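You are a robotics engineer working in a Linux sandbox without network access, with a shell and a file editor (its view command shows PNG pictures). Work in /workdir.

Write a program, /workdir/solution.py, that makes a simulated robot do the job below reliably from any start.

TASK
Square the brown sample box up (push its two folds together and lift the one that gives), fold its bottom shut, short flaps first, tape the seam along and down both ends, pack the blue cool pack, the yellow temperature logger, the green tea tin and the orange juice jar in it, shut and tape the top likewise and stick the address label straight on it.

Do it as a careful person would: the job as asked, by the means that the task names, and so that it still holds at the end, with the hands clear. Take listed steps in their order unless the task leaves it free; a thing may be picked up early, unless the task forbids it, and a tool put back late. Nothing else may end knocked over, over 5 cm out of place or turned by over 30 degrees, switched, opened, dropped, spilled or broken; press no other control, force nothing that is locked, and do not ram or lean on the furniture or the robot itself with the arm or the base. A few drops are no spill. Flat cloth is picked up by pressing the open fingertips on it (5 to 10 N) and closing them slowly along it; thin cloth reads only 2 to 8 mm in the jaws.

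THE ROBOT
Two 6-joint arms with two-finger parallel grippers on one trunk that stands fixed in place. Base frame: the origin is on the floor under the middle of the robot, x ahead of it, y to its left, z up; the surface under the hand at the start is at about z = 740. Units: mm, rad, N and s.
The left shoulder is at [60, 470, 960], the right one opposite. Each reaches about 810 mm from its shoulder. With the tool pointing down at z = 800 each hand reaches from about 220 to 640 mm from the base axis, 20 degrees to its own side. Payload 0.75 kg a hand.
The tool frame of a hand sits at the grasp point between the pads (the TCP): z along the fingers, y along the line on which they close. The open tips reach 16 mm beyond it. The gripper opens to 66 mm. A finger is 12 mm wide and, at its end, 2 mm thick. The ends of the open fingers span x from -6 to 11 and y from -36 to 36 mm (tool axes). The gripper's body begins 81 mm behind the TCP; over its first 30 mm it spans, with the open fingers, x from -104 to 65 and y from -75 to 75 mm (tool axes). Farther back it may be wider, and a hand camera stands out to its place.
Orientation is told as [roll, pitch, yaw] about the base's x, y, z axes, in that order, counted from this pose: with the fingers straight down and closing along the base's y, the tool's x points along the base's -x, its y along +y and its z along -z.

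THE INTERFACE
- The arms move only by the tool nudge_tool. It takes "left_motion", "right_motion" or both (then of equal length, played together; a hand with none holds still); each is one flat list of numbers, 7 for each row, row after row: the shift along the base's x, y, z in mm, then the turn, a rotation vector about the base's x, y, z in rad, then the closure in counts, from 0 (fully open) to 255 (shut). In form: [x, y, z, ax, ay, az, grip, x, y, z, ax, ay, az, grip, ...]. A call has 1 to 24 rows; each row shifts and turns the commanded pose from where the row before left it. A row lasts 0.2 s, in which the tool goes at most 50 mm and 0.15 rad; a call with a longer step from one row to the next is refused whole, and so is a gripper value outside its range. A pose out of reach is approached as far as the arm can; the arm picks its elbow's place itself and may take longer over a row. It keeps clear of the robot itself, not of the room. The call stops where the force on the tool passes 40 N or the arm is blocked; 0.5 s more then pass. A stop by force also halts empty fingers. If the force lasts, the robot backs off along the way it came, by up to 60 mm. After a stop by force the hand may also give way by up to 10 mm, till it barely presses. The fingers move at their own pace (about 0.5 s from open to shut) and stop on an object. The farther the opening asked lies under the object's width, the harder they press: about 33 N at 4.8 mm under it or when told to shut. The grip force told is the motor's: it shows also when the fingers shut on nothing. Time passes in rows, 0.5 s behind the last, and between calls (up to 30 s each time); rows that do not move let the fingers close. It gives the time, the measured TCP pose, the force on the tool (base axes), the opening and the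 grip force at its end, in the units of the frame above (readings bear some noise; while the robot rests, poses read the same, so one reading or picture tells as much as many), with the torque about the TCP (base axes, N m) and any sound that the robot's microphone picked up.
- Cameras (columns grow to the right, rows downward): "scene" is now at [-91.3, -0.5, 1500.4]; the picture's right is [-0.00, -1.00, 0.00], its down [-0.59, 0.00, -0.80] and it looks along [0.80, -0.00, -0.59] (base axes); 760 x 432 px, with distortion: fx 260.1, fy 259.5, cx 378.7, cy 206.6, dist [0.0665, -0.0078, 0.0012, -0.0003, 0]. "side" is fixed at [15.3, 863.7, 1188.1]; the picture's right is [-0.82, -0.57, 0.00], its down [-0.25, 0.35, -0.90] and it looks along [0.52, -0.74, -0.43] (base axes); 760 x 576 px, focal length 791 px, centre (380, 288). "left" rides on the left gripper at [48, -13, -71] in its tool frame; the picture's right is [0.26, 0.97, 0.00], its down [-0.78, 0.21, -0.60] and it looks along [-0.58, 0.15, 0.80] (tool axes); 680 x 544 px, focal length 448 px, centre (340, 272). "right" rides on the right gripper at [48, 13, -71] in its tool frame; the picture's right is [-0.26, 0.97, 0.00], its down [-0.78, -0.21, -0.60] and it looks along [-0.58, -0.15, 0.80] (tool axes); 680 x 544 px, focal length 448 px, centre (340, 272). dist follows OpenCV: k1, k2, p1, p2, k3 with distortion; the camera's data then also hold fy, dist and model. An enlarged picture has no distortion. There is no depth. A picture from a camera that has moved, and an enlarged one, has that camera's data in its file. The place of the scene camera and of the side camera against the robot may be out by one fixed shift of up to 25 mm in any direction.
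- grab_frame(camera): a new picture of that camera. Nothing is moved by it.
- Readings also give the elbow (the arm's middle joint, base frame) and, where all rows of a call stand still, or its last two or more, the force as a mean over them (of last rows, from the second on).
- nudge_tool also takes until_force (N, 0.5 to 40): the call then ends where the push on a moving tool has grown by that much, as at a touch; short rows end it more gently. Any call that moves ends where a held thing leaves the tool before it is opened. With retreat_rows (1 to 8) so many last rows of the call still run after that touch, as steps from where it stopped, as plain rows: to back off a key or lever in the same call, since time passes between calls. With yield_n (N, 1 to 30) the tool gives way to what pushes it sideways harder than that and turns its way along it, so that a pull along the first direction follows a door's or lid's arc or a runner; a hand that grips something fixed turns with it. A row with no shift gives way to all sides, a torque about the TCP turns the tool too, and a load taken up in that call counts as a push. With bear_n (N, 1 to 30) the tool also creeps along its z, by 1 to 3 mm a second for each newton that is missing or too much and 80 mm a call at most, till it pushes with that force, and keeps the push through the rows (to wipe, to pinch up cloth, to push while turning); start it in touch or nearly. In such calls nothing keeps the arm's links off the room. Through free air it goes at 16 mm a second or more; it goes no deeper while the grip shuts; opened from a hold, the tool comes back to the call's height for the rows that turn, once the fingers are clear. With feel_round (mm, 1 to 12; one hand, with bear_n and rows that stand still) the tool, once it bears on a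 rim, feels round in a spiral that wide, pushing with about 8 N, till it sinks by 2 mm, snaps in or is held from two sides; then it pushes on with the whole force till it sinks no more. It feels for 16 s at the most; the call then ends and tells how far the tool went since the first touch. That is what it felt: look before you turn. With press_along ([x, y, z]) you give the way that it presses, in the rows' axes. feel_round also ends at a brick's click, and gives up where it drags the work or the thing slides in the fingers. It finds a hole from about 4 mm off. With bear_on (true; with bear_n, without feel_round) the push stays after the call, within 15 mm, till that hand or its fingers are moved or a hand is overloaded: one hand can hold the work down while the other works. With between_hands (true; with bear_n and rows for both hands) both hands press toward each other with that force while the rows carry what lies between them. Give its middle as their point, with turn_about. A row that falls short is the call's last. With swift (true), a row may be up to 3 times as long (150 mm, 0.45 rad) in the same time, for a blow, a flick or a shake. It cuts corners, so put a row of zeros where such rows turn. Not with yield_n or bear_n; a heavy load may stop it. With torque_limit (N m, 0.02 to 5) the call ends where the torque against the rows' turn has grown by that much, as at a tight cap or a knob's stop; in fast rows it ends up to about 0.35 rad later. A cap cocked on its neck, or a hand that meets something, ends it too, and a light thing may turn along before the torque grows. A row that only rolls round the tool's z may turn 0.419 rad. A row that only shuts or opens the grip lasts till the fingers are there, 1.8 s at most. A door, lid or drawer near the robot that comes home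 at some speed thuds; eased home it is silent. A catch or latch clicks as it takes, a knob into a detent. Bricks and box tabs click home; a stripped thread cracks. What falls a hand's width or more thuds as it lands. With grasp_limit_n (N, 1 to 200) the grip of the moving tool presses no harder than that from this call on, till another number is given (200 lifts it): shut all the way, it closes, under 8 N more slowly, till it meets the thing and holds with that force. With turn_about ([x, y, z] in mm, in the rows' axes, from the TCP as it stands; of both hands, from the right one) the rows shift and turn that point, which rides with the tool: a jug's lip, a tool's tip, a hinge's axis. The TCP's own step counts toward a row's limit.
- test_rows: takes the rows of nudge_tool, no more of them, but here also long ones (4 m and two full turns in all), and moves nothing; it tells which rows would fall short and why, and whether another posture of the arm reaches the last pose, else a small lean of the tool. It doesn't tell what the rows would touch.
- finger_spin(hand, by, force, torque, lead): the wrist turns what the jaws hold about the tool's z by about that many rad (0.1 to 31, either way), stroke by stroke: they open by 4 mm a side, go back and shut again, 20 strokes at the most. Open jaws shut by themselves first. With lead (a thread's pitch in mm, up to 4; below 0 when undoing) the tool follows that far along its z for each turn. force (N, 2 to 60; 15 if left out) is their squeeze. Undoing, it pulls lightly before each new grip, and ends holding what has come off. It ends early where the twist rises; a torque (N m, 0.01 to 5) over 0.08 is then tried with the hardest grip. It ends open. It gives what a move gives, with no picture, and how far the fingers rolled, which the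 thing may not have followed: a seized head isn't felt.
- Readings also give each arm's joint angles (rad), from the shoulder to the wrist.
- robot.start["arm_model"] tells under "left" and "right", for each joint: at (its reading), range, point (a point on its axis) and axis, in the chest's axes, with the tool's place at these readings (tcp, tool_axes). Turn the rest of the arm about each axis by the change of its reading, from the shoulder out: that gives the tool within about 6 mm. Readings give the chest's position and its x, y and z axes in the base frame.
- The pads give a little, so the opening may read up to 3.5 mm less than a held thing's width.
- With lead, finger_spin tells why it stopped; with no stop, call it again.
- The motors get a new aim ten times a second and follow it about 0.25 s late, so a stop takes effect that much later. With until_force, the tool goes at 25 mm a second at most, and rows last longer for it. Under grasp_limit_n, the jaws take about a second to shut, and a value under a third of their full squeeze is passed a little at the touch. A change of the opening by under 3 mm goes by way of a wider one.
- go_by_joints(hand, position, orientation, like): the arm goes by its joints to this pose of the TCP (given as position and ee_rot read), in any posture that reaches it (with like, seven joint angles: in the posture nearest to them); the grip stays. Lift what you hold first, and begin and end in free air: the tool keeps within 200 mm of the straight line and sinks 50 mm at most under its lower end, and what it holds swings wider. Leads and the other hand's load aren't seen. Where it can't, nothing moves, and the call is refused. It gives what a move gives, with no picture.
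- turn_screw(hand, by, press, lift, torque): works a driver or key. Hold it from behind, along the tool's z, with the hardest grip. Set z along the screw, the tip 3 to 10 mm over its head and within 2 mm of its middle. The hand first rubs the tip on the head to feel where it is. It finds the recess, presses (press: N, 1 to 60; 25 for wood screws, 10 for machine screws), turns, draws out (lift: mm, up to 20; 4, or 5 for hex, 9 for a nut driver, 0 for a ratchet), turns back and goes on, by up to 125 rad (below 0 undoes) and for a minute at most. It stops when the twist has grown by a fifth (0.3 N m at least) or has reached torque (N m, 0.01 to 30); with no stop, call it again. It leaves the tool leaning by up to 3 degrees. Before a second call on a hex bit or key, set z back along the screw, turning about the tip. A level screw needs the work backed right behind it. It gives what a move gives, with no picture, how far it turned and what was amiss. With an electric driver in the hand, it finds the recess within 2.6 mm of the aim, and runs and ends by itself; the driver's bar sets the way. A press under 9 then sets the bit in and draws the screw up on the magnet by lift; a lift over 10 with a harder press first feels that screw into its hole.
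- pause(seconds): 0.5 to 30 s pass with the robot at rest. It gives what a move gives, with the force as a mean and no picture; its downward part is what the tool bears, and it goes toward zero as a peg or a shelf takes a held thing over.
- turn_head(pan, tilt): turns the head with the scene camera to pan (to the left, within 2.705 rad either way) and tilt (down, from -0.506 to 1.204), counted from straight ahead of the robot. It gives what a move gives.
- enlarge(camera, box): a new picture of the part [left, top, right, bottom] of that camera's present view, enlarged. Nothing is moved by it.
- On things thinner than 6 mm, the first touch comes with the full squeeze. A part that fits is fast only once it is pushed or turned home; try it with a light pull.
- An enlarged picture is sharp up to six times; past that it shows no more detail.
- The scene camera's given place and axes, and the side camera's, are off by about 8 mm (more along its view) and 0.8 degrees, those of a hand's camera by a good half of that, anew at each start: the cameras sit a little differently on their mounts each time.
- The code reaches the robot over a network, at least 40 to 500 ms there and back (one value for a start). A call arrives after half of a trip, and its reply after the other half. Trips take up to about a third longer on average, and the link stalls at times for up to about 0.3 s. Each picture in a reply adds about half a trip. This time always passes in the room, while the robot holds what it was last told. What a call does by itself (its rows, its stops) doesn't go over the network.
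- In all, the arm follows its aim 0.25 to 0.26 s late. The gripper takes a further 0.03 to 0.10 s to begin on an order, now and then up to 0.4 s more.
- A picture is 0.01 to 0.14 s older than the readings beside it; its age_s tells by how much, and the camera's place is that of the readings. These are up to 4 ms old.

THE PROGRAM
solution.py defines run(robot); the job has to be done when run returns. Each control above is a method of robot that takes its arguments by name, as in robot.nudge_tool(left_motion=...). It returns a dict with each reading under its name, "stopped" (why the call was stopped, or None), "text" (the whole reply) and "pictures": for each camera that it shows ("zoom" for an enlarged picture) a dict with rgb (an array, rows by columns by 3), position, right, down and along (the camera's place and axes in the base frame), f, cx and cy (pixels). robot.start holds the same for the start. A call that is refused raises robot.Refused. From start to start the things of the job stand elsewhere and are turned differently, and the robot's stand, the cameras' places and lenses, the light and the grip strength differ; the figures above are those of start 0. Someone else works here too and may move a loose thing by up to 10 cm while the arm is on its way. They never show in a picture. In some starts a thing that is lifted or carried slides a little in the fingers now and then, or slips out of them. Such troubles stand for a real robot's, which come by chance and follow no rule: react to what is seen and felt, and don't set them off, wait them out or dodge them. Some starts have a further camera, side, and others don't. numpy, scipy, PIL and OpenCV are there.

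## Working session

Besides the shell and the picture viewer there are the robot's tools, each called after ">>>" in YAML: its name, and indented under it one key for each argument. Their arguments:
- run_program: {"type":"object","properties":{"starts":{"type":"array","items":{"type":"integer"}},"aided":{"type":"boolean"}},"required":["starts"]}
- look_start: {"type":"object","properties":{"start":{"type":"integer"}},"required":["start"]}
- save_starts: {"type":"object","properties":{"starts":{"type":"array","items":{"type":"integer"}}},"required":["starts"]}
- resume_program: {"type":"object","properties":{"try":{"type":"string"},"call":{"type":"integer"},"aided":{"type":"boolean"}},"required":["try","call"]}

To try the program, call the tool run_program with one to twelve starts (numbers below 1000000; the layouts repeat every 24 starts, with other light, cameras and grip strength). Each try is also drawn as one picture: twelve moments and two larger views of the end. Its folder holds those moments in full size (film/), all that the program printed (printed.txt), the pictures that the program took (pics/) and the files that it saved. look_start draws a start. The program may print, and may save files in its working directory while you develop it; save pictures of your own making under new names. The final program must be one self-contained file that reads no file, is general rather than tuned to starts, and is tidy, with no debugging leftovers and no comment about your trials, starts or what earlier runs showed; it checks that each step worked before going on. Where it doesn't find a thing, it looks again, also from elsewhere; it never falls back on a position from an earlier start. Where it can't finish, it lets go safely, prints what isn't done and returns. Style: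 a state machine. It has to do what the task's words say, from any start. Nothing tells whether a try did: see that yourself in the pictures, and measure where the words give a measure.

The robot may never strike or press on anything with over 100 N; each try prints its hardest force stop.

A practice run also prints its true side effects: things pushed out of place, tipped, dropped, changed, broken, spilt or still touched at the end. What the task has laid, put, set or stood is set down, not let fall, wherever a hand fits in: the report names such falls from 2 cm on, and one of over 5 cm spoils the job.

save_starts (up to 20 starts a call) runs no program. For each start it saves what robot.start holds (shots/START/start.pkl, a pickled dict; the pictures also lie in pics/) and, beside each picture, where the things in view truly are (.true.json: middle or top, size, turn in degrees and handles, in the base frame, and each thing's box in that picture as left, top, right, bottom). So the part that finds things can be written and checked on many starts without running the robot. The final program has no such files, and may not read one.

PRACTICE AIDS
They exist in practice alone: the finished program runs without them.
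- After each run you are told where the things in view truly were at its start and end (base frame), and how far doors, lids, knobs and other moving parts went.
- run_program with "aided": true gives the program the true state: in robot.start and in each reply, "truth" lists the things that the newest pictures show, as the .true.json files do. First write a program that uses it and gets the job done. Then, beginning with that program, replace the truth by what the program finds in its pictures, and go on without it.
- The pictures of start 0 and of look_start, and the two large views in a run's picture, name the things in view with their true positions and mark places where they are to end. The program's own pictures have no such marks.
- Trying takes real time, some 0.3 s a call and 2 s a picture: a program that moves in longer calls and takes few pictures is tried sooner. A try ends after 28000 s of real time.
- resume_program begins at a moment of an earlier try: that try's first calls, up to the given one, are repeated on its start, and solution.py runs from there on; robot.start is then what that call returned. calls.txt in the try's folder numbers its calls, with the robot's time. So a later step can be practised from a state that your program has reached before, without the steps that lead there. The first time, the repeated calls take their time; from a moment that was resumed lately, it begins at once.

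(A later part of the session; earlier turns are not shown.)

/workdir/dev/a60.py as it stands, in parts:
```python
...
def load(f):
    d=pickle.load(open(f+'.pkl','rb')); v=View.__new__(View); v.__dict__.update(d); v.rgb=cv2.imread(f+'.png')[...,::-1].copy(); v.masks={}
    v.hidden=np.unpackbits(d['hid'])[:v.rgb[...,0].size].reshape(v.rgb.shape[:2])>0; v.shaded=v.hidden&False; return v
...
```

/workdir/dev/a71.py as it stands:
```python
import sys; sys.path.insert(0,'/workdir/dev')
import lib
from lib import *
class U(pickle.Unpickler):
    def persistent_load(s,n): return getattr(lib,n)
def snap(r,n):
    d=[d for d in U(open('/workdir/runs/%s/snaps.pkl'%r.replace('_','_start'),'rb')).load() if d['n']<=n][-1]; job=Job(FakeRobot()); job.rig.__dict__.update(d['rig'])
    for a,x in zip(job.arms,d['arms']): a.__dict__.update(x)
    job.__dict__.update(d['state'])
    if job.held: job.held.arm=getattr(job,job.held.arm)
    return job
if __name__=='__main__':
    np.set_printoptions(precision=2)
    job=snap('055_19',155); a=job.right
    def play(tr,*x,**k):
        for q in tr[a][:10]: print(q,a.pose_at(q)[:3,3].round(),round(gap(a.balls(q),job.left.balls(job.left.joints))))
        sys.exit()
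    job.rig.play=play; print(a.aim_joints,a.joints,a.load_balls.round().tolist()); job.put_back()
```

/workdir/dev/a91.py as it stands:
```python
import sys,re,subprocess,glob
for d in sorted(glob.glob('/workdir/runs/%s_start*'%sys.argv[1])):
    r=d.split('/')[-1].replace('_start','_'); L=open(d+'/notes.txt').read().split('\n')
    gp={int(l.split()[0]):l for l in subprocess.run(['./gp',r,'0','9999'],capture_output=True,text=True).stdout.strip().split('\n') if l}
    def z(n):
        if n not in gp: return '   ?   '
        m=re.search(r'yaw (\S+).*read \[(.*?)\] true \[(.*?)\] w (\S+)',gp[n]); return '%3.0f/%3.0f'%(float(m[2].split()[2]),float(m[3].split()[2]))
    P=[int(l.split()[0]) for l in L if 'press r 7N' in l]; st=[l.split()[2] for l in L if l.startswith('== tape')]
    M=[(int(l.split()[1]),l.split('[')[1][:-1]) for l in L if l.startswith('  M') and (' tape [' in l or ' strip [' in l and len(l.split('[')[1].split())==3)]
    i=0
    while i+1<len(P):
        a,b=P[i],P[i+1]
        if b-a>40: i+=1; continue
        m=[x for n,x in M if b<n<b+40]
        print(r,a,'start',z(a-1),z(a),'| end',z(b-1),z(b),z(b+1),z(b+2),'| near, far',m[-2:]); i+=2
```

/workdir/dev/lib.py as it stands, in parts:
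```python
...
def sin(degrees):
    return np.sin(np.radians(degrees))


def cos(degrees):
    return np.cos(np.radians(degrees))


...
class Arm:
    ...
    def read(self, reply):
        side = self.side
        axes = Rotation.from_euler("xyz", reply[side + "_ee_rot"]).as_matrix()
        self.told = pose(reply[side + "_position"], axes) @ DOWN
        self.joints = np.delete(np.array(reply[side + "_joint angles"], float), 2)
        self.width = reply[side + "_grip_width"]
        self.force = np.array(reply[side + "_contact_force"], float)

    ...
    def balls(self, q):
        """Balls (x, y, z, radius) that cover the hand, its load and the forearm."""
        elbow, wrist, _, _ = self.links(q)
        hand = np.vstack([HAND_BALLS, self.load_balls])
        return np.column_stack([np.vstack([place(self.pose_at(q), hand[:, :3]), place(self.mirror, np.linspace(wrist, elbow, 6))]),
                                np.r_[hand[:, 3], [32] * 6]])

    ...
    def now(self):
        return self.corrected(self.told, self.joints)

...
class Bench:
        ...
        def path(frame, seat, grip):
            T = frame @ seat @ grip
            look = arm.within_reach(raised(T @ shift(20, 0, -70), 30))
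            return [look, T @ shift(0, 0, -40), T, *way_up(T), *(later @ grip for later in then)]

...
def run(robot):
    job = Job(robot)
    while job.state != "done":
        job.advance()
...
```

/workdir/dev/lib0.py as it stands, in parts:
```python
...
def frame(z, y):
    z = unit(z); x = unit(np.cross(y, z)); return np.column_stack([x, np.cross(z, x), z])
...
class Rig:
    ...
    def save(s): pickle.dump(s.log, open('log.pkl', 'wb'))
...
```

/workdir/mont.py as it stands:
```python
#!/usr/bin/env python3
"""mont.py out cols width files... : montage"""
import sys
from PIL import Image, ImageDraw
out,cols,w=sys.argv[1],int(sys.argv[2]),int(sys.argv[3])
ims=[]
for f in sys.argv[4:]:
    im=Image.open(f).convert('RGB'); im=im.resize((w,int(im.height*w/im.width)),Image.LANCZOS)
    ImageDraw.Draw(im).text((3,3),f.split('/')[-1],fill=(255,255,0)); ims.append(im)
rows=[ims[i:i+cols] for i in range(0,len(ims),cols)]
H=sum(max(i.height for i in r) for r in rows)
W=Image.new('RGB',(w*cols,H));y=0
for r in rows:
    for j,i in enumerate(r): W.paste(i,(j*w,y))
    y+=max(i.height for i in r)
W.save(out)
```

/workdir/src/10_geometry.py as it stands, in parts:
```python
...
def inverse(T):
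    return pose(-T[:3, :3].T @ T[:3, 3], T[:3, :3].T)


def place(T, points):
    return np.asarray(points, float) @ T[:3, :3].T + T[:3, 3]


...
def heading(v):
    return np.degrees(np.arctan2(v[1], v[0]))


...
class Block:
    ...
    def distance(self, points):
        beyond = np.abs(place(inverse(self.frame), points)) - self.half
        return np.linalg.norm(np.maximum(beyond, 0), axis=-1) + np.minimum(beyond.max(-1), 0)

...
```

```bash
cd /workdir && cat > /tmp/a.py <<'E'
import sys; sys.path.insert(0,'/workdir/dev')
from a71 import *
job=snap('066_96',443); a=job.right
print([ (s.frame[:3,3],heading(s.frame[:,1])-90,s.half) for s in job.signs] if job.signs and hasattr(job.signs[0],'frame') else [s.__dict__ for s in job.signs])
G=a.now@inverse(job.held.grip)
for s in job.signs: print(s.distance(place(G,(-108,0,30))), place(G,(-108,0,30)), (s.distance(a.balls(a.joints)[:,:3])-a.balls(a.joints)[:,3]).round())
print(a.balls(a.joints).round().astype(int).tolist())
E
python3 /tmp/a.py; ls runs/066_start96/film runs/066_start96/views | head -40 | tr '\n' ' '; sed -n 119,134p src/10_geometry.py
```

```text
[(array([834.2, 194.5, 844.9]), np.float64(2.181641403551467), array([ 50. , 210.2, 150. ]))]
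325.18994527979993 [ 715.3 -322.7  945.7] [261. 279. 304. 347. 319. 366. 363. 418. 251. 265. 288. 331. 316. 366. 360. 415. 234. 187. 194. 225. 228. 429. 464. 503. 545. 589. 636.]
[[641, -238, 911, 10], [619, -255, 917, 18], [597, -279, 919, 24], [574, -322, 928, 30], [571, -291, 863, 15], [650, -376, 935, 27], [574, -363, 892, 38], [540, -412, 890, 40], [668, -256, 861, 10], [655, -278, 850, 18], [638, -305, 844, 24], [620, -351, 844, 30], [577, -295, 853, 15], [655, -380, 925, 27], [581, -368, 878, 38], [547, -417, 877, 40], [598, -245, 824, 37], [626, -204, 825, 37], [612, -225, 824, 54], [688, -279, 916, 62], [524, -165, 830, 35], [542, -419, 882, 32], [500, -424, 925, 32], [458, -428, 967, 32], [416, -432, 1010, 32], [374, -437, 1053, 32], [333, -441, 1096, 32]]
runs/066_start96/film: 00_0s.png 01_42s.png 02_85s.png 03_138s.png 04_213s.png 05_303s.png 06_463s.png 07_612s.png 08_762s.png 09_941s.png 10_1101s.png 11_1305s.png  runs/066_start96/views: 0004_head.pkl 0004_head.png 0005_head.pkl 0005_head.png 0007_right.pkl 0007_right.png 0009_right.pkl 0009_right.png 0011_right.pkl 0011_right.png 0013_right.pkl 0013_right.png 0015_right.pkl 0015_right.png 0017_right.pkl 0017_right.png 0019_right.pkl 0019_right.png 0021_right.pkl 0021_right.png 0023_right.pkl 0023_right.png 0026_left.pkl 0026_left.png 0028_left.pkl class Block:
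    """A cuboid about the origin of a frame."""

    def __init__(self, frame, half):
        self.frame, self.half = frame, np.asarray(half, float)

    def distance(self, points):
        beyond = np.abs(place(inverse(self.frame), points)) - self.half
        return np.linalg.norm(np.maximum(beyond, 0), axis=-1) + np.minimum(beyond.max(-1), 0)

    def corners(self):
        return place(self.frame, self.half * list(itertools.product((-1, 1), repeat=3)))


DOWN = turn(Y, 180)
HALF_TURN = turn(Z, 180)
```

View /workdir/runs/066_start96/film.png

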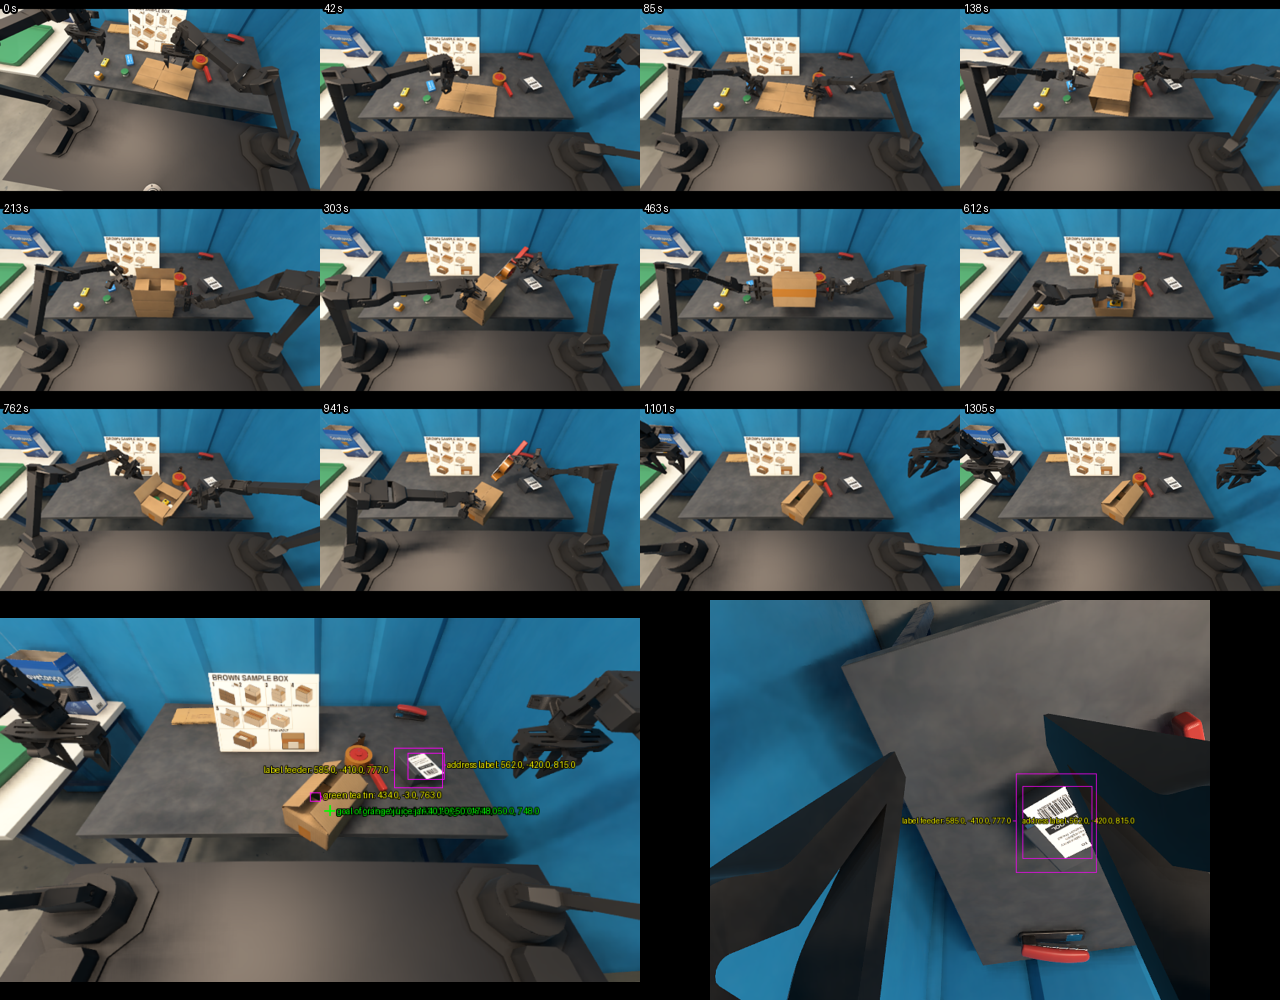

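```bash
cd /workdir && grep -n -B9 -A22 "T 348" runs/066_start117/notes.txt | cut -c1-170; ./lg 066_117 346 349 | cut -c1-100;  ./tw 066_117 346 350 jar | cut -c1-12,60-200; ls runs/066_start117/views | awk -F_ '$1>=358 && $1<=375' | grep png
```

```text
130-  323 see box q 0.93  [378.8   8.5] -1.8 [ 90.2 -32.8 -30.5  -0.1   0.8] br[87.8  0.7 -0.5] ba[-85.3   0.   -0.5] le[  1.  122.4  -0.5] bbf=90 btf=-34 bw=90 fbf=90 ft
131-== check_packed top call 336 t 589 cpu 24
132-  M 338 in box [1431, 1984, 2096, 0]
133-== pack top call 339 t 594 cpu 24
134-  340 see juice jar q 0.92  [396.5 256. ] -20.4  true off [-0.8 -0.3 30. ] yaw 0.8 tilt 0
135-  M 340 room juice jar box 63 others 265 ease 0.23
136-  343 see juice jar q 0.88  [396.7 254.7] -19.7  true off [-1.4  0.8 30. ] yaw 0.2 tilt 0
137-  M 345 shows juice jar 0.83 true off [-1.4  0.8 30. ] yaw 0.2 tilt 0
138-  ! 348 ['stopped in row 8 (left hand): the held thing left the tool; the commanded pose is now the measured one']
139:  T 348 pack stopped in row 8 (left hand): the held thing left the tool; the commanded pose is now the measured one
140-== check_packed top call 352 t 620 cpu 25
141-  M 354 in box [1672, 2308, 2120, 0]
142-  M 356 in box [1699, 2342, 2138, 0]
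143-  M 358 in box [1354, 2208, 2093, 0]
144-  T 358 check_packed the juice jar is not in the box
145-== pack top call 362 t 638 cpu 25
146-  363 see juice jar q 0.73  [396.5 248.1] -21.7  true off [-0.6  7.1 22. ] yaw 0.1 tilt 90
147-  M 363 room juice jar box 56 others 262 ease 0.25
148-  365 see juice jar q 0.54  [395.9 246.4] -21.3  true off [-0.6  9.  22. ] yaw -0.3 tilt 90
149-  M 367 shows juice jar 0.62 true off [-0.6  9.  22. ] yaw -0.3 tilt 90
150-  372 see box q 0.93  [378.8   8.5] -1.8 [ 90.2 -33.1 -29.9  -0.1   0.8] br[87.8  0.7 -0.5] ba[-85.3   0.   -0.5] le[  1.  122.5  -0.5] bbf=90 btf=-34 bw=90 fbf=90 ft
151-  T 383 pack the juice jar does not go down into the box
152-== check_packed top call 393 t 691 cpu 27
153-  M 395 in box [1606, 2287, 2094, 0]
154-  M 397 in box [1719, 2300, 2122, 0]
155-  M 399 in box [1233, 2280, 2091, 0]
156-  T 399 check_packed the juice jar is not in the box
157-== pack top call 403 t 709 cpu 27
158-  404 see juice jar q 0.74  [391.7 258.2] -20.2  true off [-0.6  7.  22. ] yaw 0.7 tilt 90
159-  M 404 room juice jar box 65 others 271 ease 0.25
160-  406 see juice jar q 0.54  [391.3 256.5] -20.2  true off [-0.8  8.7 22. ] yaw 0.6 tilt 90
161-  M 408 shows juice jar 0.60 true off [-0.8  8.7 22. ] yaw 0.6 tilt 90
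346 605 l tip [395.2 251.9 756. ] off [-0.6 -0.1 -0.8] r[-0.1 -0.1 -0.2] F[ 2.3 -0.5  3.1] w64 q4 0.
347 607 l tip [394.5 251.9 755.2] off [-1.2 -0.2 -1.6] r[ 0.   0.1 -0.1] F[1.7 1.3 6.8] w43 q4 0.77 
348 609 l tip [397.7 251.2 870. ] off [0.  0.1 0.4] r[-0.1 -0.   0.2] F[-0.3 -0.1 -0.2] w0 q4 1.04 |
349 611 l tip [397.8 251.2 870.1] off [0.1 0.2 0.5] r[-0.1 -0.   0.2] F[-1.1  0.2  1.4] w0 q4 1.04 |
346 nudge 60=90 rbf=90 | jar [401, 258, 770] yaw -20 tilt 0 
347 nudge 60=90 rbf=90 | jar [399, 258, 770] yaw -20 tilt 0 
348 nudge 60=90 rbf=90 | jar [404, 257, 762] yaw -22 tilt 90 
349 nudge 61=90 rbf=90 | jar [404, 257, 762] yaw -22 tilt 90 
350 nudge 61=90 | jar [404, 257, 762] yaw -22 tilt 90 
0358_left.png
0363_head.png
0365_left.png
0367_left.png
0372_head.png
```

```bash
cd /workdir && python3 dev/a91.py 066 | cut -c1-130; awk '/== check_gun bottom call/{c++} c==1' runs/066_start103/notes.txt | grep -v "heard" | head -64 | cut -c1-150
```

```text
066_100 169 start -43/-41 -42/-43 | end   4/-26   4/-24 -21/-50 -18/-30 | near, far ['10  9  9', '4 4 5']
066_100 487 start -42/-42 -41/-43 | end -21/-23 -19/-23 -46/-59 -43/-47 | near, far ['9 9 9', '5 7 9']
066_101 159 start -42/-44 -40/-43 | end -20/-15 -20/-16 -44/-40 -49/-50 | near, far ['9 9 8', '5 6 8']
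066_101 417 start -44/-47 -42/-45 | end -19/-16 -17/-18 -48/-60 -45/-48 | near, far ['8 7 7', '7 8 9']
066_102 157 start -44/-44 -43/-45 | end   4/-26   2/-27 -25/-53 -23/-33 | near, far ['9 9 9', '5 7 7']
066_102 447 start -45/-47 -44/-48 | end -14/-17 -15/-18 -46/-60 -44/-48 | near, far ['8 8 8', '7 7 8']
066_103 167 start -43/-41 -40/-50 | end -18/-16 -21/-21 -48/-55 -44/-49 | near, far ['11  0  0', '4 5 4']
066_103 277 start -47/-48 -45/-47 | end -17/-14 -17/-17 -45/-51 -45/-51 | near, far ['11  0  0', '4 5 5']
066_103 355 start -45/-44 -41/-45 | end -16/-16 -16/-16 -43/-53 -43/-49 | near, far ['11 11 11', '5 5 5']
066_103 620 start -45/-46 -42/-44 | end -21/-25 -22/-36 -49/-69 -45/-53 | near, far ['9 9 9', '5 6 7']
066_105 168 start -44/-45 -41/-43 | end   8/-21   8/-21 -19/-45 -19/-30 | near, far ['10 10 10', '3 4 4']
066_105 471 start -46/-48 -42/-48 | end -11/-21 -12/-24 -40/-60 -39/-47 | near, far ['9 9 9', '4 7 8']
066_106 166 start -43/-44 -41/-45 | end   3/-25   2/-27 -22/-49 -22/-35 | near, far ['10  9  9', '5 4 6']
066_106 436 start -43/-44 -42/-45 | end -20/-21 -19/-27 -44/-59 -44/-49 | near, far ['9 9 9', '6 7 8']
066_109 159 start -41/-43 -39/-43 | end   3/-23   2/-23 -24/-48 -26/-36 | near, far ['9 9 9', '6 8 8']
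066_109 423 start -45/-45 -43/-46 | end -19/-17 -19/-27 -50/-64 -47/-52 | near, far ['8 7 7', '7 9 9']
066_117 166 start -42/-43 -41/-44 | end  -1/-23  -3/-25 -31/-52 -34/-42 | near, far ['9 9 8', '5 6 7']
066_96 160 start -45/-47 -41/-48 | end   9/-21   6/-24 -22/-50 -21/-32 | near, far ['9 8 8', '5 5 6']
066_97 173 start -46/-45 -45/-47 | end   4/-25   2/-26 -27/-55 -26/-37 | near, far ['11 10 10', '4 5 5']
066_97 429 start -46/-44 -44/-47 | end -19/-20 -18/-22 -43/-56 -44/-48 | near, far ['10 10  9', '6 7 8']
066_98 169 start -42/-44 -41/-44 | end   4/-28   2/-29 -26/-57 -24/-37 | near, far ['9 9 9', '3 3 4']
066_98 446 start -44/-48 -44/-47 | end -19/-21 -20/-22 -49/-61 -44/-49 | near, far ['9 9 9', '6 7 8']
066_99 167 start -46/-47 -44/-48 | end  10/-14   8/-18 -20/-44 -21/-30 | near, far ['10 10  9', '5 4 5']
066_99 428 start -45/-46 -43/-46 | end -21/-22 -20/-22 -51/-62 -46/-50 | near, far ['9 9 9', '7 8 8']
== check_gun bottom call 160 t 326 cpu 21
  162 held tape gun q 1.00 [-2.1 -0.6 -2.3  0.   3.9 -0. ] w 21.6 true off [-0.6  0.7 -1.4] [-0.3  1.6  0.1] tilt 102
== tape bottom call 163 t 332 cpu 21
    164 roll [-160  -40  148]  -> [-160.4    6.6  -38. ] w 21.6 q4 -1.13
    166 roll [-135.7  -40.   148. ]  -> [-142.     3.1  -42.9] w 21.6 q4 -1.15
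    167 press r 7N off [ 3.5  1.2 -0. ] F [12.6 -3.9 -8.8]
    168 roll [-132.7    0.   158. ] (7, 0) -> [-131.8    4.8   -9.2] w 24.3 q4 -1.10
    169 roll [-132.7   31.7  158. ] (7, 0) -> [-132.2    4.8   24. ] w 24.3 q4 -1.04
    170 roll [-135.7   28.   105. ]  -> [-136.9    3.4   24.3] w 21.8 q4 -0.68
    171 roll [-103.   28.   88.]  -> [-101.9    3.1   26.7] w 21.8 q4 -0.44
    172 roll [-103.   12.   85.] (0, -5) -> [-104.5    1.1   15.8] w 21.8 q4 -0.47
    173 roll [-70  12  85] (1, -5) -> [-66.1   2.4  15.7] w 21.8 q4 -0.43
    174 roll [-15  12  80] (1, -5) -> [-10.3   2.7  15.6] w 21.8 q4 -0.41
    179 press l 12N off [ 1.7 -2.5 -1.5] F [-6.3  5.1 20.5]
    181 roll [128.  12.  66.] (0, -5) -> [124.8  -3.5  11.5] w 21.8 q4 -0.72
    183 roll [140.7  12.   -4. ]  -> [142.  -5.  -1.] w 21.6 q4 -0.77
    184 roll [140.7  -3.   -4. ]  -> [142.1  -3.9  -6.2] w 21.6 q4 -0.78
    185 roll [140.7 -12.8  -4. ]  -> [144.5  -1.5 -14.6] w 21.6 q4 -0.79
    186 roll [134.7 -12.8  -4. ]  -> [144.6  -2.5 -17.8] w 21.6 q4 -0.78
    187 press r 7N off [ 1.8  0.8 -8.1] F [-7.4  9.4 -6.8]
    188 roll [130.7 -42.8   6. ] (-7, 0) -> [126.2   2.9 -47.9] w 22.2 q4 -0.80
    189 roll [132.7 -42.8  58. ] (-4, 0) -> [120.6  -1.3 -44.3] w 22.8 q4 -0.80
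    190 roll [150 100  75]  -> [146.4   4.   94.6] w 23.2 q4 -0.59
== return_gun bottom call 192 t 400 cpu 22
  203 see box q 0.79  [353.8 -56.9] 63.0 [90.  85.8 85.7 90.  90. ] br[-85.1  -0.7  -1.3] fbf=90 rbf=90
  204 see tape gun q 0.87  [ 361.6 -331.1] 1.3  true off [1.7 0.5 0. ] [ 2.  -0.5  0. ] tilt 0
== check_tape bottom call 205 t 431 cpu 22
  M 206 strip [10  9  9  9  9  9 10  9  9  9  9  9]
  M 206 strip [11  0  0]
  207 see box q 0.75  [354.4 -57. ] 63.0 [90. 90. 90. 90. 90.] br[-85.2  -0.1  -1.3] fbf=90 rbf=90
  M 208 strip [10  9  9  9  9  9 10  9  9  9  9  9]
  M 208 strip [11  0  0]
  M 210 tape [4 5 4]
  T 211 check_tape the tape has gaps
== hold_shut bottom call 215 t 449 cpu 23
  219 see box q 0.72  [355.3 -55.1] 62.6 [90. 90. 90. 90. 90.] br[-87.3  -0.7  -1.3] ba[86.2 -1.6 -1.3] le[  0.  120.5  -1.3] ri[  -1.1 -122.8   -1.3]
    226 press l 14N off [-1.5 -2.7 -2.5] F [-6.2  8.5 28.9]
    227 press l 12N off [-1.7 -3.  -2.5] F [-6.6 11.5 23.3]
  M 227 trail [-1.7 -3.  -2.5]
  228 see box q 0.48 LOST [355.3 -55.1] 62.6 [90. 90. 90. 90. 90.] br[-90.4  -1.2  -1.3] ba[83.1 -2.1 -1.3] le[ -3.1 120.   -1.3] ri[  -4.2 -123.3   -
  T 228 hold_shut the flaps are not shut under my hand
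== hold_shut bottom call 233 t 484 cpu 24
  237 see box q 0.75  [353.9 -53.3] 62.6 [90. 90. 90. 90. 90.] br[-86.9  -0.9  -1.3] ba[86.6 -1.9 -1.3] le[  0.4 120.2  -1.3] ri[  -0.8 -123.1   -1.3]
    241 press l 14N off [-1.1 -2.  -2.5] F [-8.4 13.3 25.5]
    242 press l 13N off [-1.2 -2.2 -2.5] F [-6.5 10.3 21.7]
  M 242 trail [-1.2 -2.2 -2.5]
  243 see box q 0.49 LOST [353.9 -53.3] 62.6 [90. 90. 90. 90. 90.] br[-90.5  -0.5  -1.3] ba[83.  -1.5 -1.3] le[ -3.2 120.7  -1.3] ri[  -3.9 -123.5   -
  T 243 hold_shut the flaps are not shut under my hand
== hold_shut bottom call 248 t 515 cpu 25
  252 see box q 0.80  [353.3 -52.2] 62.6 [90. 90. 90. 90. 90.] br[-88.1  -1.1  -1.3] ba[85.4 -2.  -1.3] le[ -0.9 120.1  -1.3] ri[  -1.9 -123.2   -1.3]
    255 press l 14N off [ 2.   0.2 -2.3] F [-5.5  8.6 27.1]
    256 press l 13N off [ 1.7 -0.  -2.3] F [-6.2  9.7 23.7]
  M 256 trail [ 1.7 -0.  -2.3]
  257 see box q 0.57  [353.  -52.1] 62.1 [90. 90. 90. 90. 90.] br[-89.4  -1.8  -1.3] ba[84.1 -1.2 -1.3] le[ -3.2 120.2  -1.3] ri[  -1.6 -124.    -1.3]
== take_gun bottom call 258 t 533 cpu 26
  259 see tape gun q 0.87  [ 361.6 -331.1] 1.3  no truth
  M 259 room tape gun box 91 others 33 ease 0.07
  263 see tape gun q 0.75  [ 362.9 -330.9] 0.8  true off [0.2 0.6 0. ] [ 0.7 -1.   0. ] tilt 0
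  M 265 shows the gun 0.39 true off [0.2 0.6 0. ] [ 0.7 -1.   0. ] tilt 0
```

```bash
cd /workdir && ./gy 066_103 | head -3 | cut -c1-250; ./tw 066_103 179 190 "sample box" | sed 's/ .*|/ |/' | cut -c1-100;  ./fv 066_103:207,228,159 ; cp v/m.png v/m1.png; python3 mont.py v/m2.png 3 500 runs/066_start103/views/0208_head.png runs/066_start117/views/0363_head.png runs/066_start117/views/0365_left.png; python3 -c "
from PIL import Image
a,b=Image.open('v/m1.png'),Image.open('v/m2.png'); c=Image.new('RGB',(max(a.width,b.width),a.height+b.height)); c.paste(a,(0,0)); c.paste(b,(0,a.height)); c.save('v/m.png')"
```

```text
066_103 163  w-50:y-4/9 w-43:y-5/10 w-9:y-5/10* x-105:y-4/-2* x-68:y-2/-1* x-12:y-1/-1** x121:y3/0** w-21:y-10/-10 w-55:y-2/-9 => ### ############ #..
066_103 272  w-47:y-6/9 w-46:y-10/10 w-11:y-10/10* x-105:y-6/-2* x-68:y-9/-3* x-13:y-8/-3** x116:y-7/-0** w-17:y-17/-11 w-51:y-14/-12 => ### ############ #..
066_103 351  w-45:y6/9* w-34:y3/9* w-9:y3/9* x-105:y9/-1* x-67:y7/-1* x-13:y7/-1** x114:y12/0** w-16:y-5/-11* w-53:y3/-12* => ### ############ ###
179 |  box [297, -107, 876] yaw -38 tilt 90 
180 |  box [297, -107, 876] yaw -38 tilt 90 rip, rip
181 |  box [297, -107, 876] yaw -38 tilt 90 rip, rip
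182 |  box [297, -107, 876] yaw -38 tilt 90 rip
183 |  box [297, -107, 876] yaw -38 tilt 90 rip
184 |  box [297, -107, 876] yaw -38 tilt 90 
185 |  box [297, -107, 876] yaw -38 tilt 90 
186 |  box [297, -107, 876] yaw -38 tilt 90 rip
187 |  box [311, -123, 877] yaw -31 tilt 90 
188 |  box [316, -129, 877] yaw -29 tilt 90 
189 |  box [316, -129, 877] yaw -29 tilt 90 
190 |  box [316, -129, 876] yaw -29 tilt 90 snapTraceback (most recent call last):
  File "/workdir/./fv", line 9, in <module>
    f=[f for f in loadfits(run) if f['n']==int(n)][-1]; t,vs=openfit(f)
      ~~~~~~~~~~~~~~~~~~~~~~~~~~~~~~~~~~~~~~~~~~~~^^^^
IndexError: list index out of range
```

View /workdir/v/m.png

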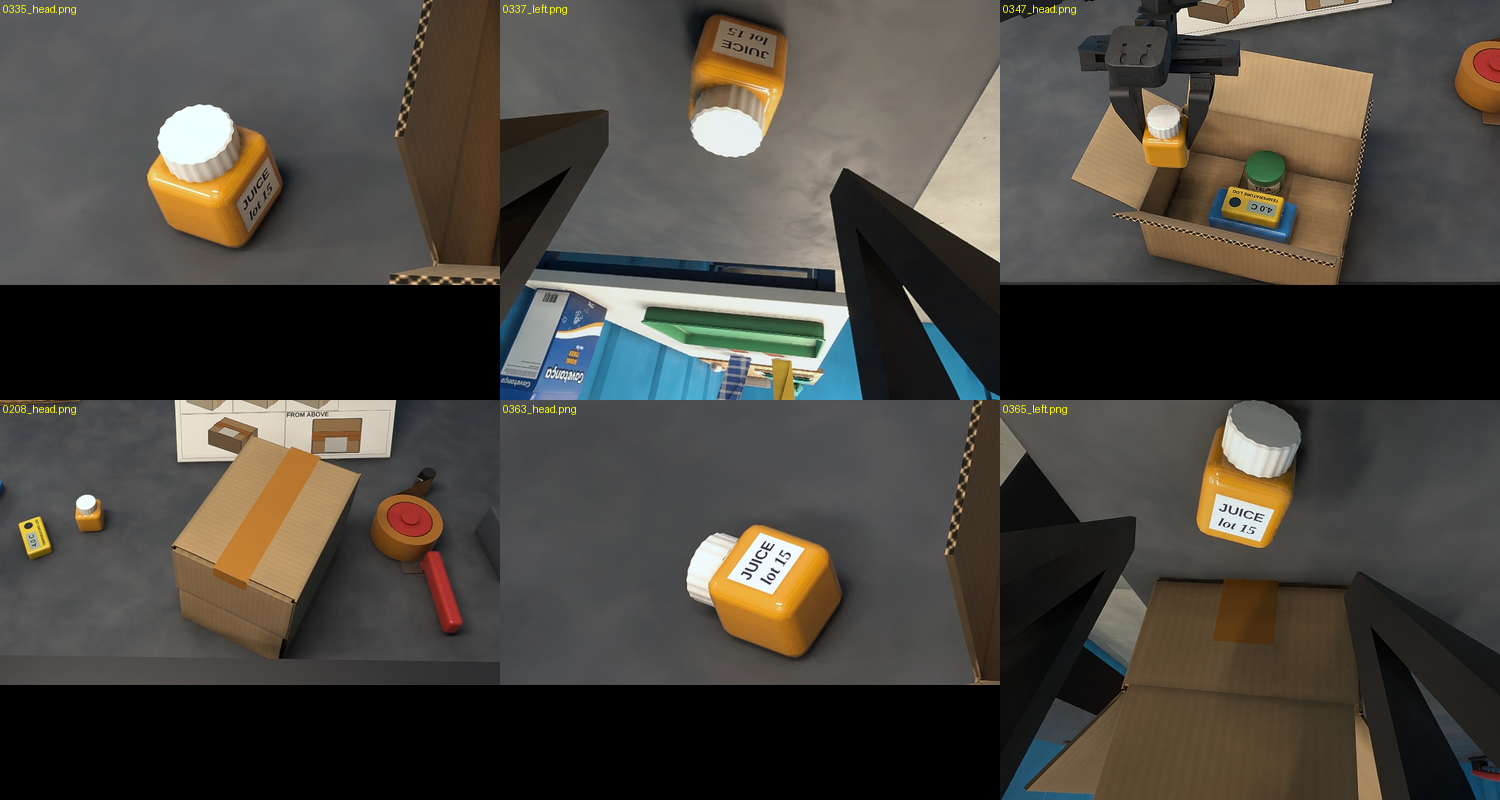

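```bash
cd /workdir && cat gy | tail -22; cat > dev/a92.py <<'E'
import sys,glob,pickle,subprocess,numpy as np
for d in sorted(sum([glob.glob('/workdir/runs/%s_start*'%a) for a in sys.argv[1:]],[])):
    r=d.split('/')[-1].replace('_start','_'); L=open(d+'/notes.txt').read().split('\n')
    T={n:{t['name']:t for t in rep.get('truth',[])}.get('brown sample box') for n,name,k,rep,pics in pickle.load(open(d+'/log.pkl','rb'))}
    P=[int(l.split()[0]) for l in L if 'press r 7N' in l]; G=subprocess.run(['./gy',r],capture_output=True,text=True).stdout.strip().split('\n'); i=0; out=[]
    def mv(a,b):
        if not(T[a] and T[b]): return '?'
        c=[np.array(t['centre'][:2])+87*np.array([np.sin(np.radians(t['yaw'])),-np.cos(np.radians(t['yaw']))])*(1 if t['centre'][2]<800 else -1) for t in (T[a],T[b])]
        return '%.0fmm/%.0f'%(np.linalg.norm(c[1]-c[0]),T[b]['yaw']-T[a]['yaw'])
    while i+1<len(P):
        a,b=P[i],P[i+1]
        if b-a>40: i+=1; continue
        g=[x for x in G if 0<a-int(x.split()[1])<12]
        out.append('%s %s %s'%(mv(a-1,a+2),mv(b-1,b+2),' '.join(g[0].split(' x1')[-1].split()[1:3]+g[0].split()[-1:]) if g else '')); i+=2
    print(r,' | '.join(out))
E
python3 dev/a92.py 065 066
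```

```text
class U(pickle.Unpickler):
    def persistent_load(s,n): return getattr(lib,n)
c0,h0=ROLL+(-36.8,-10,-1),ROLL+(-130.6,-26.6,-1)
for r in [r for a in sys.argv[1:] for r in sorted(glob.glob('/workdir/runs/'+(a.replace('_','_start') if '_' in a else a+'_*')))]:
    S={d['n']:d for d in U(open(r+'/snaps.pkl','rb')).load()}; out=[]; last=0; notes=open(r+'/notes.txt').read()
    for n,name,k,rep,pics in pickle.load(open(r+'/log.pkl','rb')):
        if n not in S or S[n]['state'].get('state')!='tape' or not S[n]['state']['held']: continue
        d=S[n]; T={t['name']:t for t in rep.get('truth',[])}
        if 'red tape gun' not in T: continue
        t=T['red tape gun']; a=Arm.__new__(Arm); a.__dict__.update(d['arms'][1]); g=d['state']['gauge']; top=d['state']['box'].top
        if n>last+8: out.append([n,'']); y0=0
        last=n
        if np.linalg.norm(a.push)<4.5: continue
        if 'brown sample box inside' in T: x=T['brown sample box inside']; y0=place(inverse(top)@g,x.get('centre') or x['top'])[1]
        G=a.now@inverse(GUN_GRIP); c,h=place(inverse(G)@g,[t['centre'],t['handles'][0]]); v,v0=c-h,c0-h0
        F=inverse(top)@G@pose(h)@turn(Y,-np.degrees(np.arctan2(v[2],v[0])))@turn(Z,heading(v)-heading(v0))@pose(-h0); p=place(F,ROLLER); wall=abs(a.push[2])<1
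        s=' %s%.0f:y%.0f/%.0f'%('w' if wall else 'x',p[2] if wall else p[0],p[1]-y0,np.degrees(np.arcsin(F[0 if wall else 2,2])))+'*'*str(rep.get('heard')).count('rip')
        if not out[-1][1].endswith(s) and (wall or abs(p[0]-xl)>12): out[-1][1]+=s
        xl=p[0]
    for n,s in out:
        m=[x for x in re.findall(r'M (\d+) (?:strip|tape) \[(.*)\]',notes) if n<int(x[0])<n+60]
        print(r.split('/')[-1].replace('start',''),n,s,'=>',' '.join(''.join('#' if int(v)>1 else '.' for v in x[1].split()) for x in (m[-1:]*(len(m)>2)+m[:2])))
065_11 0mm/0 9mm/4 w-11:y-6/-9* w-39:y-1/-9* ### | 0mm/0 1mm/0 w-30:y3/-8* w-65:y9/-8** ###
065_12 0mm/0 4mm/1 w-27:y2/-8 w-50:y5/-8* ### | 0mm/0 0mm/0 w-25:y6/-8* w-58:y12/-8** ###
065_14 0mm/0 1mm/0 w-23:y-3/-8* w-54:y2/-8* ### | 0mm/0 0mm/0 w-29:y0/-8* w-51:y3/-8** ###
065_15 0mm/0 1mm/0 w-17:y-13/-11 w-45:y-8/-12* ### | 0mm/0 0mm/0 w-21:y1/-8* w-56:y6/-8** ###
065_16 0mm/0 2mm/2 w-22:y2/-8* w-50:y9/-8* ### | 0mm/0 1mm/0 w-17:y5/-9* w-61:y10/-9** ###
065_17 1mm/0 0mm/0 w-25:y-1/-10* w-52:y6/-10* ### | 0mm/0 0mm/0 w-5:y5/-8* w-59:y9/-9* ###
065_18 0mm/0 0mm/0 w-28:y1/-8* w-54:y8/-7* ### | 0mm/0 0mm/0 w-14:y1/-7* w-48:y7/-7* ###
065_20 0mm/0 0mm/0 w-12:y9/-5* w-38:y16/-6* ### | 1mm/0 0mm/0 w-16:y7/-7 w-50:y12/-8* ###
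065_21 0mm/0 3mm/2 w-19:y0/-9* w-44:y3/-9* ###
065_22 0mm/0 0mm/0 w-25:y-2/-8* w-52:y6/-8* ### | 0mm/0 1mm/0 w-9:y-0/-7 w-50:y5/-7* ###
065_23 0mm/0 4mm/1 w-23:y3/-7* w-48:y9/-7* ### | 0mm/0 1mm/0 w-20:y-7/-8* w-46:y-2/-8* ### | 0mm/0 0mm/0 w8:y-4/-7* w9:y-4/-7 #.# | 0mm/0 0mm/0 w-20:y-2/-7* w-55:y3/-8** ###
065_8 1mm/0 2mm/1 w-21:y-2/-8* w-45:y5/-8* ### | 0mm/0 1mm/0 w-18:y4/-7* w-58:y10/-8** ###
066_100 0mm/0 0mm/0 w-24:y-5/-11 w-50:y1/-11* ### | 0mm/0 0mm/0 w-23:y0/-11* w-59:y-1/-12** ###
066_101 0mm/0 0mm/0 w-16:y6/-6* w-40:y13/-6* ### | 0mm/0 0mm/0 w-18:y0/-9* w-60:y6/-10** ###
066_102 0mm/0 0mm/0 w-27:y-4/-11 w-53:y2/-11* ### | 0mm/0 0mm/0 w-18:y-1/-10* w-60:y5/-10** ###
066_103 0mm/0 16mm/9 w-21:y-10/-10 w-55:y-2/-9 #.. | 0mm/0 6mm/3 w-17:y-17/-11 w-51:y-14/-12 #.. | 0mm/0 8mm/5 w-16:y-5/-11* w-53:y3/-12* ### | 0mm/0 0mm/0 w-36:y5/-9* w-69:y11/-8** ###
066_105 0mm/0 2mm/2 w-21:y-3/-10* w-45:y3/-9* ### | 0mm/0 0mm/0 w-24:y5/-8* w-60:y7/-9** ###
066_106 1mm/0 4mm/1 w-27:y3/-9 w-49:y6/-8* ### | 1mm/0 1mm/0 w-27:y7/-7* w-59:y11/-8** ###
066_109 0mm/0 0mm/0 w-23:y-3/-10 w-48:y2/-10* ### | 1mm/0 0mm/0 w-27:y7/-6* w-64:y13/-7** ###
066_117 0mm/0 0mm/0 w-25:y-0/-8* w-52:y4/-9* ###
066_96 0mm/0 1mm/0 w-24:y6/-6* w-50:y11/-6* ###
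066_97 0mm/0 2mm/0 w-26:y-8/-10 w-55:y-3/-10* ### | 0mm/0 0mm/0 w-22:y-3/-9* w-56:y-0/-10** ###
066_98 0mm/0 1mm/0 w-29:y-4/-9 w-57:y2/-9* ### | 0mm/0 0mm/0 w-22:y6/-6* w-61:y15/-5** ###
066_99 1mm/0 3mm/2 w-18:y-3/-7* w-44:y2/-7* ### | 0mm/0 0mm/0 w-22:y5/-7* w-62:y14/-6** ###
```

```bash
cd /workdir && ./fv 066_103:207,228; grep -h -A1 "trail" runs/06[56]_start*/notes.txt | grep "see box" | grep "\[90. 90. 90. 90. 90.\]" | awk '{print $5}' | sort | tr '\n' ' '
```

```text
0.48 0.49 0.56 0.57 0.71 0.86 0.86 0.86 0.86 0.87 0.87 0.87 0.88 0.89 0.89 0.90 0.95 0.95 0.95 0.95 0.96 0.96 0.96 0.96 0.96 0.96 0.96 0.96 0.97 0.97 0.97 0.97 0.97 0.97 0.97 0.98 0.98 0.98 0.98 0.98 0.98 0.98 0.98 0.98 0.98 0.99 0.99 0.99 0.99 0.99 0.99 0.99 0.99 0.99 0.99 1.00 1.00 1.00 
```

View /workdir/v/m.png

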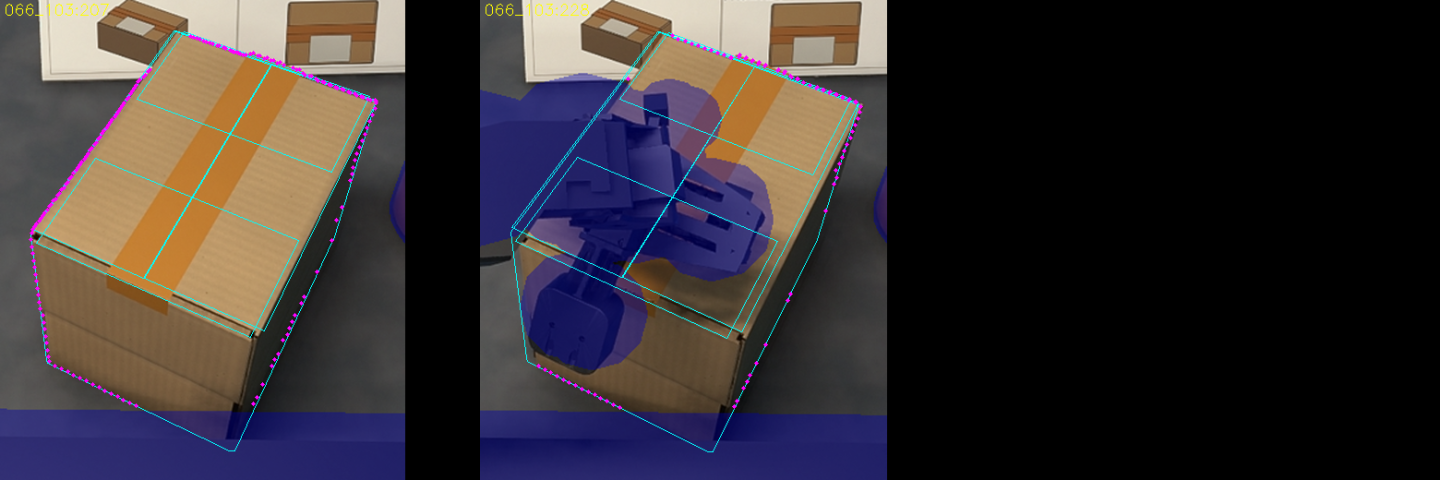

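```bash
cd /workdir && grep -H -E "^  T.*(left the tool|slipped)" runs/0[4-6]*/notes.txt | cut -c1-110; ./lg 065_20 300 312 | cut -c1-100 | head -0; n=$(grep -E "^  T.*(left the tool|slipped)" runs/065_start20/notes.txt | awk '{print $2}'); ./lg 065_20 $((n-3)) $n | cut -c1-100; ./tw 065_20 $((n-2)) $((n+1)) pack | sed 's/ .*|/ |/'; ls -d runs/0[5-6]* | wc -l; grep -B1 -A12 "== lay_label" runs/066_start100/notes.txt | cut -c1-150; cat lb | tail -12
```

```text
runs/056_start10/notes.txt:  T 403 pack stopped in row 8 (left hand): the held thing left the tool; the comman
runs/065_start20/notes.txt:  T 310 pack stopped in row 8 (left hand): the held thing left the tool; the comman
runs/066_start117/notes.txt:  T 348 pack stopped in row 8 (left hand): the held thing left the tool; the comma
308 582 l tip [493.2 306.2 744.2] off [-0.3  0.8 -0.4] r[ 0.2  0.3 -0. ] F[1.  0.8 2.6] w66 q4 0.91 
309 584 l tip [493.1 305.6 744.1] off [-0.4  0.2 -0.5] r[-0.1  0.3  0.1] F[3.3 1.2 5.8] w53 q4 0.91 
310 586 l tip [495.5 304.1 857.6] off [-0.2  0.1 -0.3] r[-0.   0.   0.2] F[-2.2  0.3 -1.5] w0 q4 1.1
308 | pack [495, 310, 752] yaw -104 tilt 0 
309 | pack [494, 310, 752] yaw -104 tilt 0 
310 | pack [510, 311, 752] yaw -122 tilt 0 
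311 | pack [510, 311, 752] yaw -122 tilt 0 
65
  M 537 shows address label 0.98 true off [ 3.2 -1.4 75. ] yaw -0.1 tilt 0
== lay_label top call 541 t 1053 cpu 37
  546 see box q 0.97  [385.5 -33.9] 55.7 [90. 90. 90. 90. 90.] br[87.1 -1.1 -0.5] ba[-87.   -3.2  -0.5] le[ -0.6 119.3  -0.5] ri[   0.7 -123.7   -0.5]
  547 see address label q 0.00 LOST [ 563.2 -473.4] -6.2  true off [-255.   368.3  188. ] yaw -21.1 tilt 47
    552 press l 10N off [ 0.2 -3.1 -0.5] F [-8.1 12.  21.8]
    560 press l 7N off [ 2.  -1.9 -0.4] F [-1.6  4.3 18.1]
    562 press l 7N off [ 1.7 -1.8 -1. ] F [-4.3  8.6 19.6]
    564 press l 7N off [ 1.4 -0.7 -1. ] F [-4.3  7.4 17.7]
    566 press l 7N off [ 0.4 -2.5 -0.6] F [-5.3 11.4 16.7]
== check_label top call 568 t 1107 cpu 38
  570 see box q 0.92  [384.9 -33.9] 56.4 [90. 90. 90. 90. 90.] br[86.3 -1.  -0.5] 
== finish top call 572 t 1114 cpu 38
r=glob.glob('/workdir/runs/'+sys.argv[1].replace('_','_start'))[0]
class U(pickle.Unpickler):
    def persistent_load(s,n): return getattr(lib,n)
S={d['n']:d for d in U(open(r+'/snaps.pkl','rb')).load()}; last=''
for n,name,k,rep,pics in pickle.load(open(r+'/log.pkl','rb')):
    T={t['name']:t for t in rep.get('truth',[])}
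    if n in S and S[n]['state']['state']=='stick_label' and 'address label' in T:
        d=S[n]['state']; t=T['address label']; a=Arm.__new__(Arm); a.__dict__.update(S[n]['arms'][1]); I=inverse(d['box'].centre@LABEL_PLACE); G=I@d['gauge']
        c=place(G,t['centre']); H=d['held'] and I@a.now@inverse(d['held'].grip)@shift(0,0,LABEL_HEIGHT)
        o='%s yaw %.0f tilt %d'%(c.round().astype(int),wrap(t['yaw']+heading(G[:,0]),90),t['tilt'])
        if o!=last: print(n,o,'' if H is None else '| hand %s %.1f'%(H[:3,3].round().astype(int),wrap(heading(H[:,0]),90)))
        last=o
```

```bash
cd /workdir && sed -i "s/=='stick_label'/ in ('take_label','lay_label')/" lb && for r in 066_100 066_98 066_105; do echo $r; ./lb $r | tail -9 | cut -c1-100; done; sed -n '/== take_label/,/== lay_label/p' runs/066_start100/notes.txt | cut -c1-150;  grep -h "label q" runs/06[56]*/printed.txt | awk '{printf "%s ",$NF}'; grep -H "room address" runs/066*/notes.txt | cut -c10-100
```

```text
066_100
549 [ -5 -13  60] yaw 7 tilt 47 | hand [ 1  6 89] 2.1
550 [ 4 -1 11] yaw -5 tilt 0 
552 [ 5 -2 11] yaw -5 tilt 0 
553 [ 3 -4  7] yaw -4 tilt 0 
554 [ 2 -4  1] yaw -4 tilt 0 
558 [ 3 -5  1] yaw -4 tilt 0 
559 [ 2 -3  1] yaw -4 tilt 0 
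560 [ 2 -3  0] yaw -4 tilt 0 
566 [ 2 -4  0] yaw -4 tilt 0 
066_98
509 [-6 -4 59] yaw 12 tilt 48 | hand [ 3  7 92] 1.8
510 [-6 -4 58] yaw 12 tilt 48 | hand [ 2  7 92] 2.0
511 [ 5  6 11] yaw -1 tilt 0 
514 [4 4 6] yaw 0 tilt 0 
515 [4 4 1] yaw 0 tilt 0 
520 [2 5 1] yaw 0 tilt 0 
521 [2 5 0] yaw 0 tilt 0 
525 [3 4 0] yaw 0 tilt 0 
528 [2 5 0] yaw 0 tilt 0 
066_105
536 [-13 -10  59] yaw 15 tilt 49 | hand [ 3  5 90] 2.0
537 [-3  1 13] yaw 1 tilt 0 
540 [-4 -1 10] yaw 1 tilt 0 
541 [-7 -1  1] yaw 1 tilt 0 
543 [-6 -2  1] yaw 1 tilt 0 
547 [-6 -2  0] yaw 1 tilt 0 
548 [-7 -1  0] yaw 1 tilt 0 
553 [-6 -2  0] yaw 1 tilt 0 
554 [-7 -1  0] yaw 1 tilt 0 
== take_label top call 531 t 1037 cpu 37
  532 see address label q 0.99  [ 562.9 -475.3] -6.6  true off [ 3.3  0.5 75. ] yaw 0.2 tilt 0
  M 532 room address label box 308 others 142 ease 0.13
  534 see address label q 0.99  [ 563.2 -473.4] -6.2  true off [ 3.2 -1.4 75. ] yaw -0.1 tilt 0
  M 537 shows address label 0.98 true off [ 3.2 -1.4 75. ] yaw -0.1 tilt 0
== lay_label top call 541 t 1053 cpu 37
0.5] -0.4] 0.4] 0.2] -0.6] 0.1] 0.6] -0.4] 0.2] 0.6] -0.3] -4.7] ] 0.8] -0.1] 0.5] 0.7] -0.4] 0.4] -0.6] 0.1] start100/notes.txt:  M 532 room address label box 308 others 142 ease 0.13
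start101/notes.txt:  M 464 room address label box 342 others 199 ease 0.16
start102/notes.txt:  M 492 room address label box 391 others 157 ease 0.14
start103/notes.txt:  M 667 room address label box 333 others 170 ease 0.21
start105/notes.txt:  M 518 room address label box 422 others 223 ease 0.23
start106/notes.txt:  M 483 room address label box 368 others 178 ease 0.19
start109/notes.txt:  M 470 room address label box 344 others 213 ease 0.25
start97/notes.txt:  M 498 room address label box 285 others 158 ease 0.17
start98/notes.txt:  M 491 room address label box 380 others 177 ease 0.16
start99/notes.txt:  M 498 room address label box 270 others 133 ease 0.15
```

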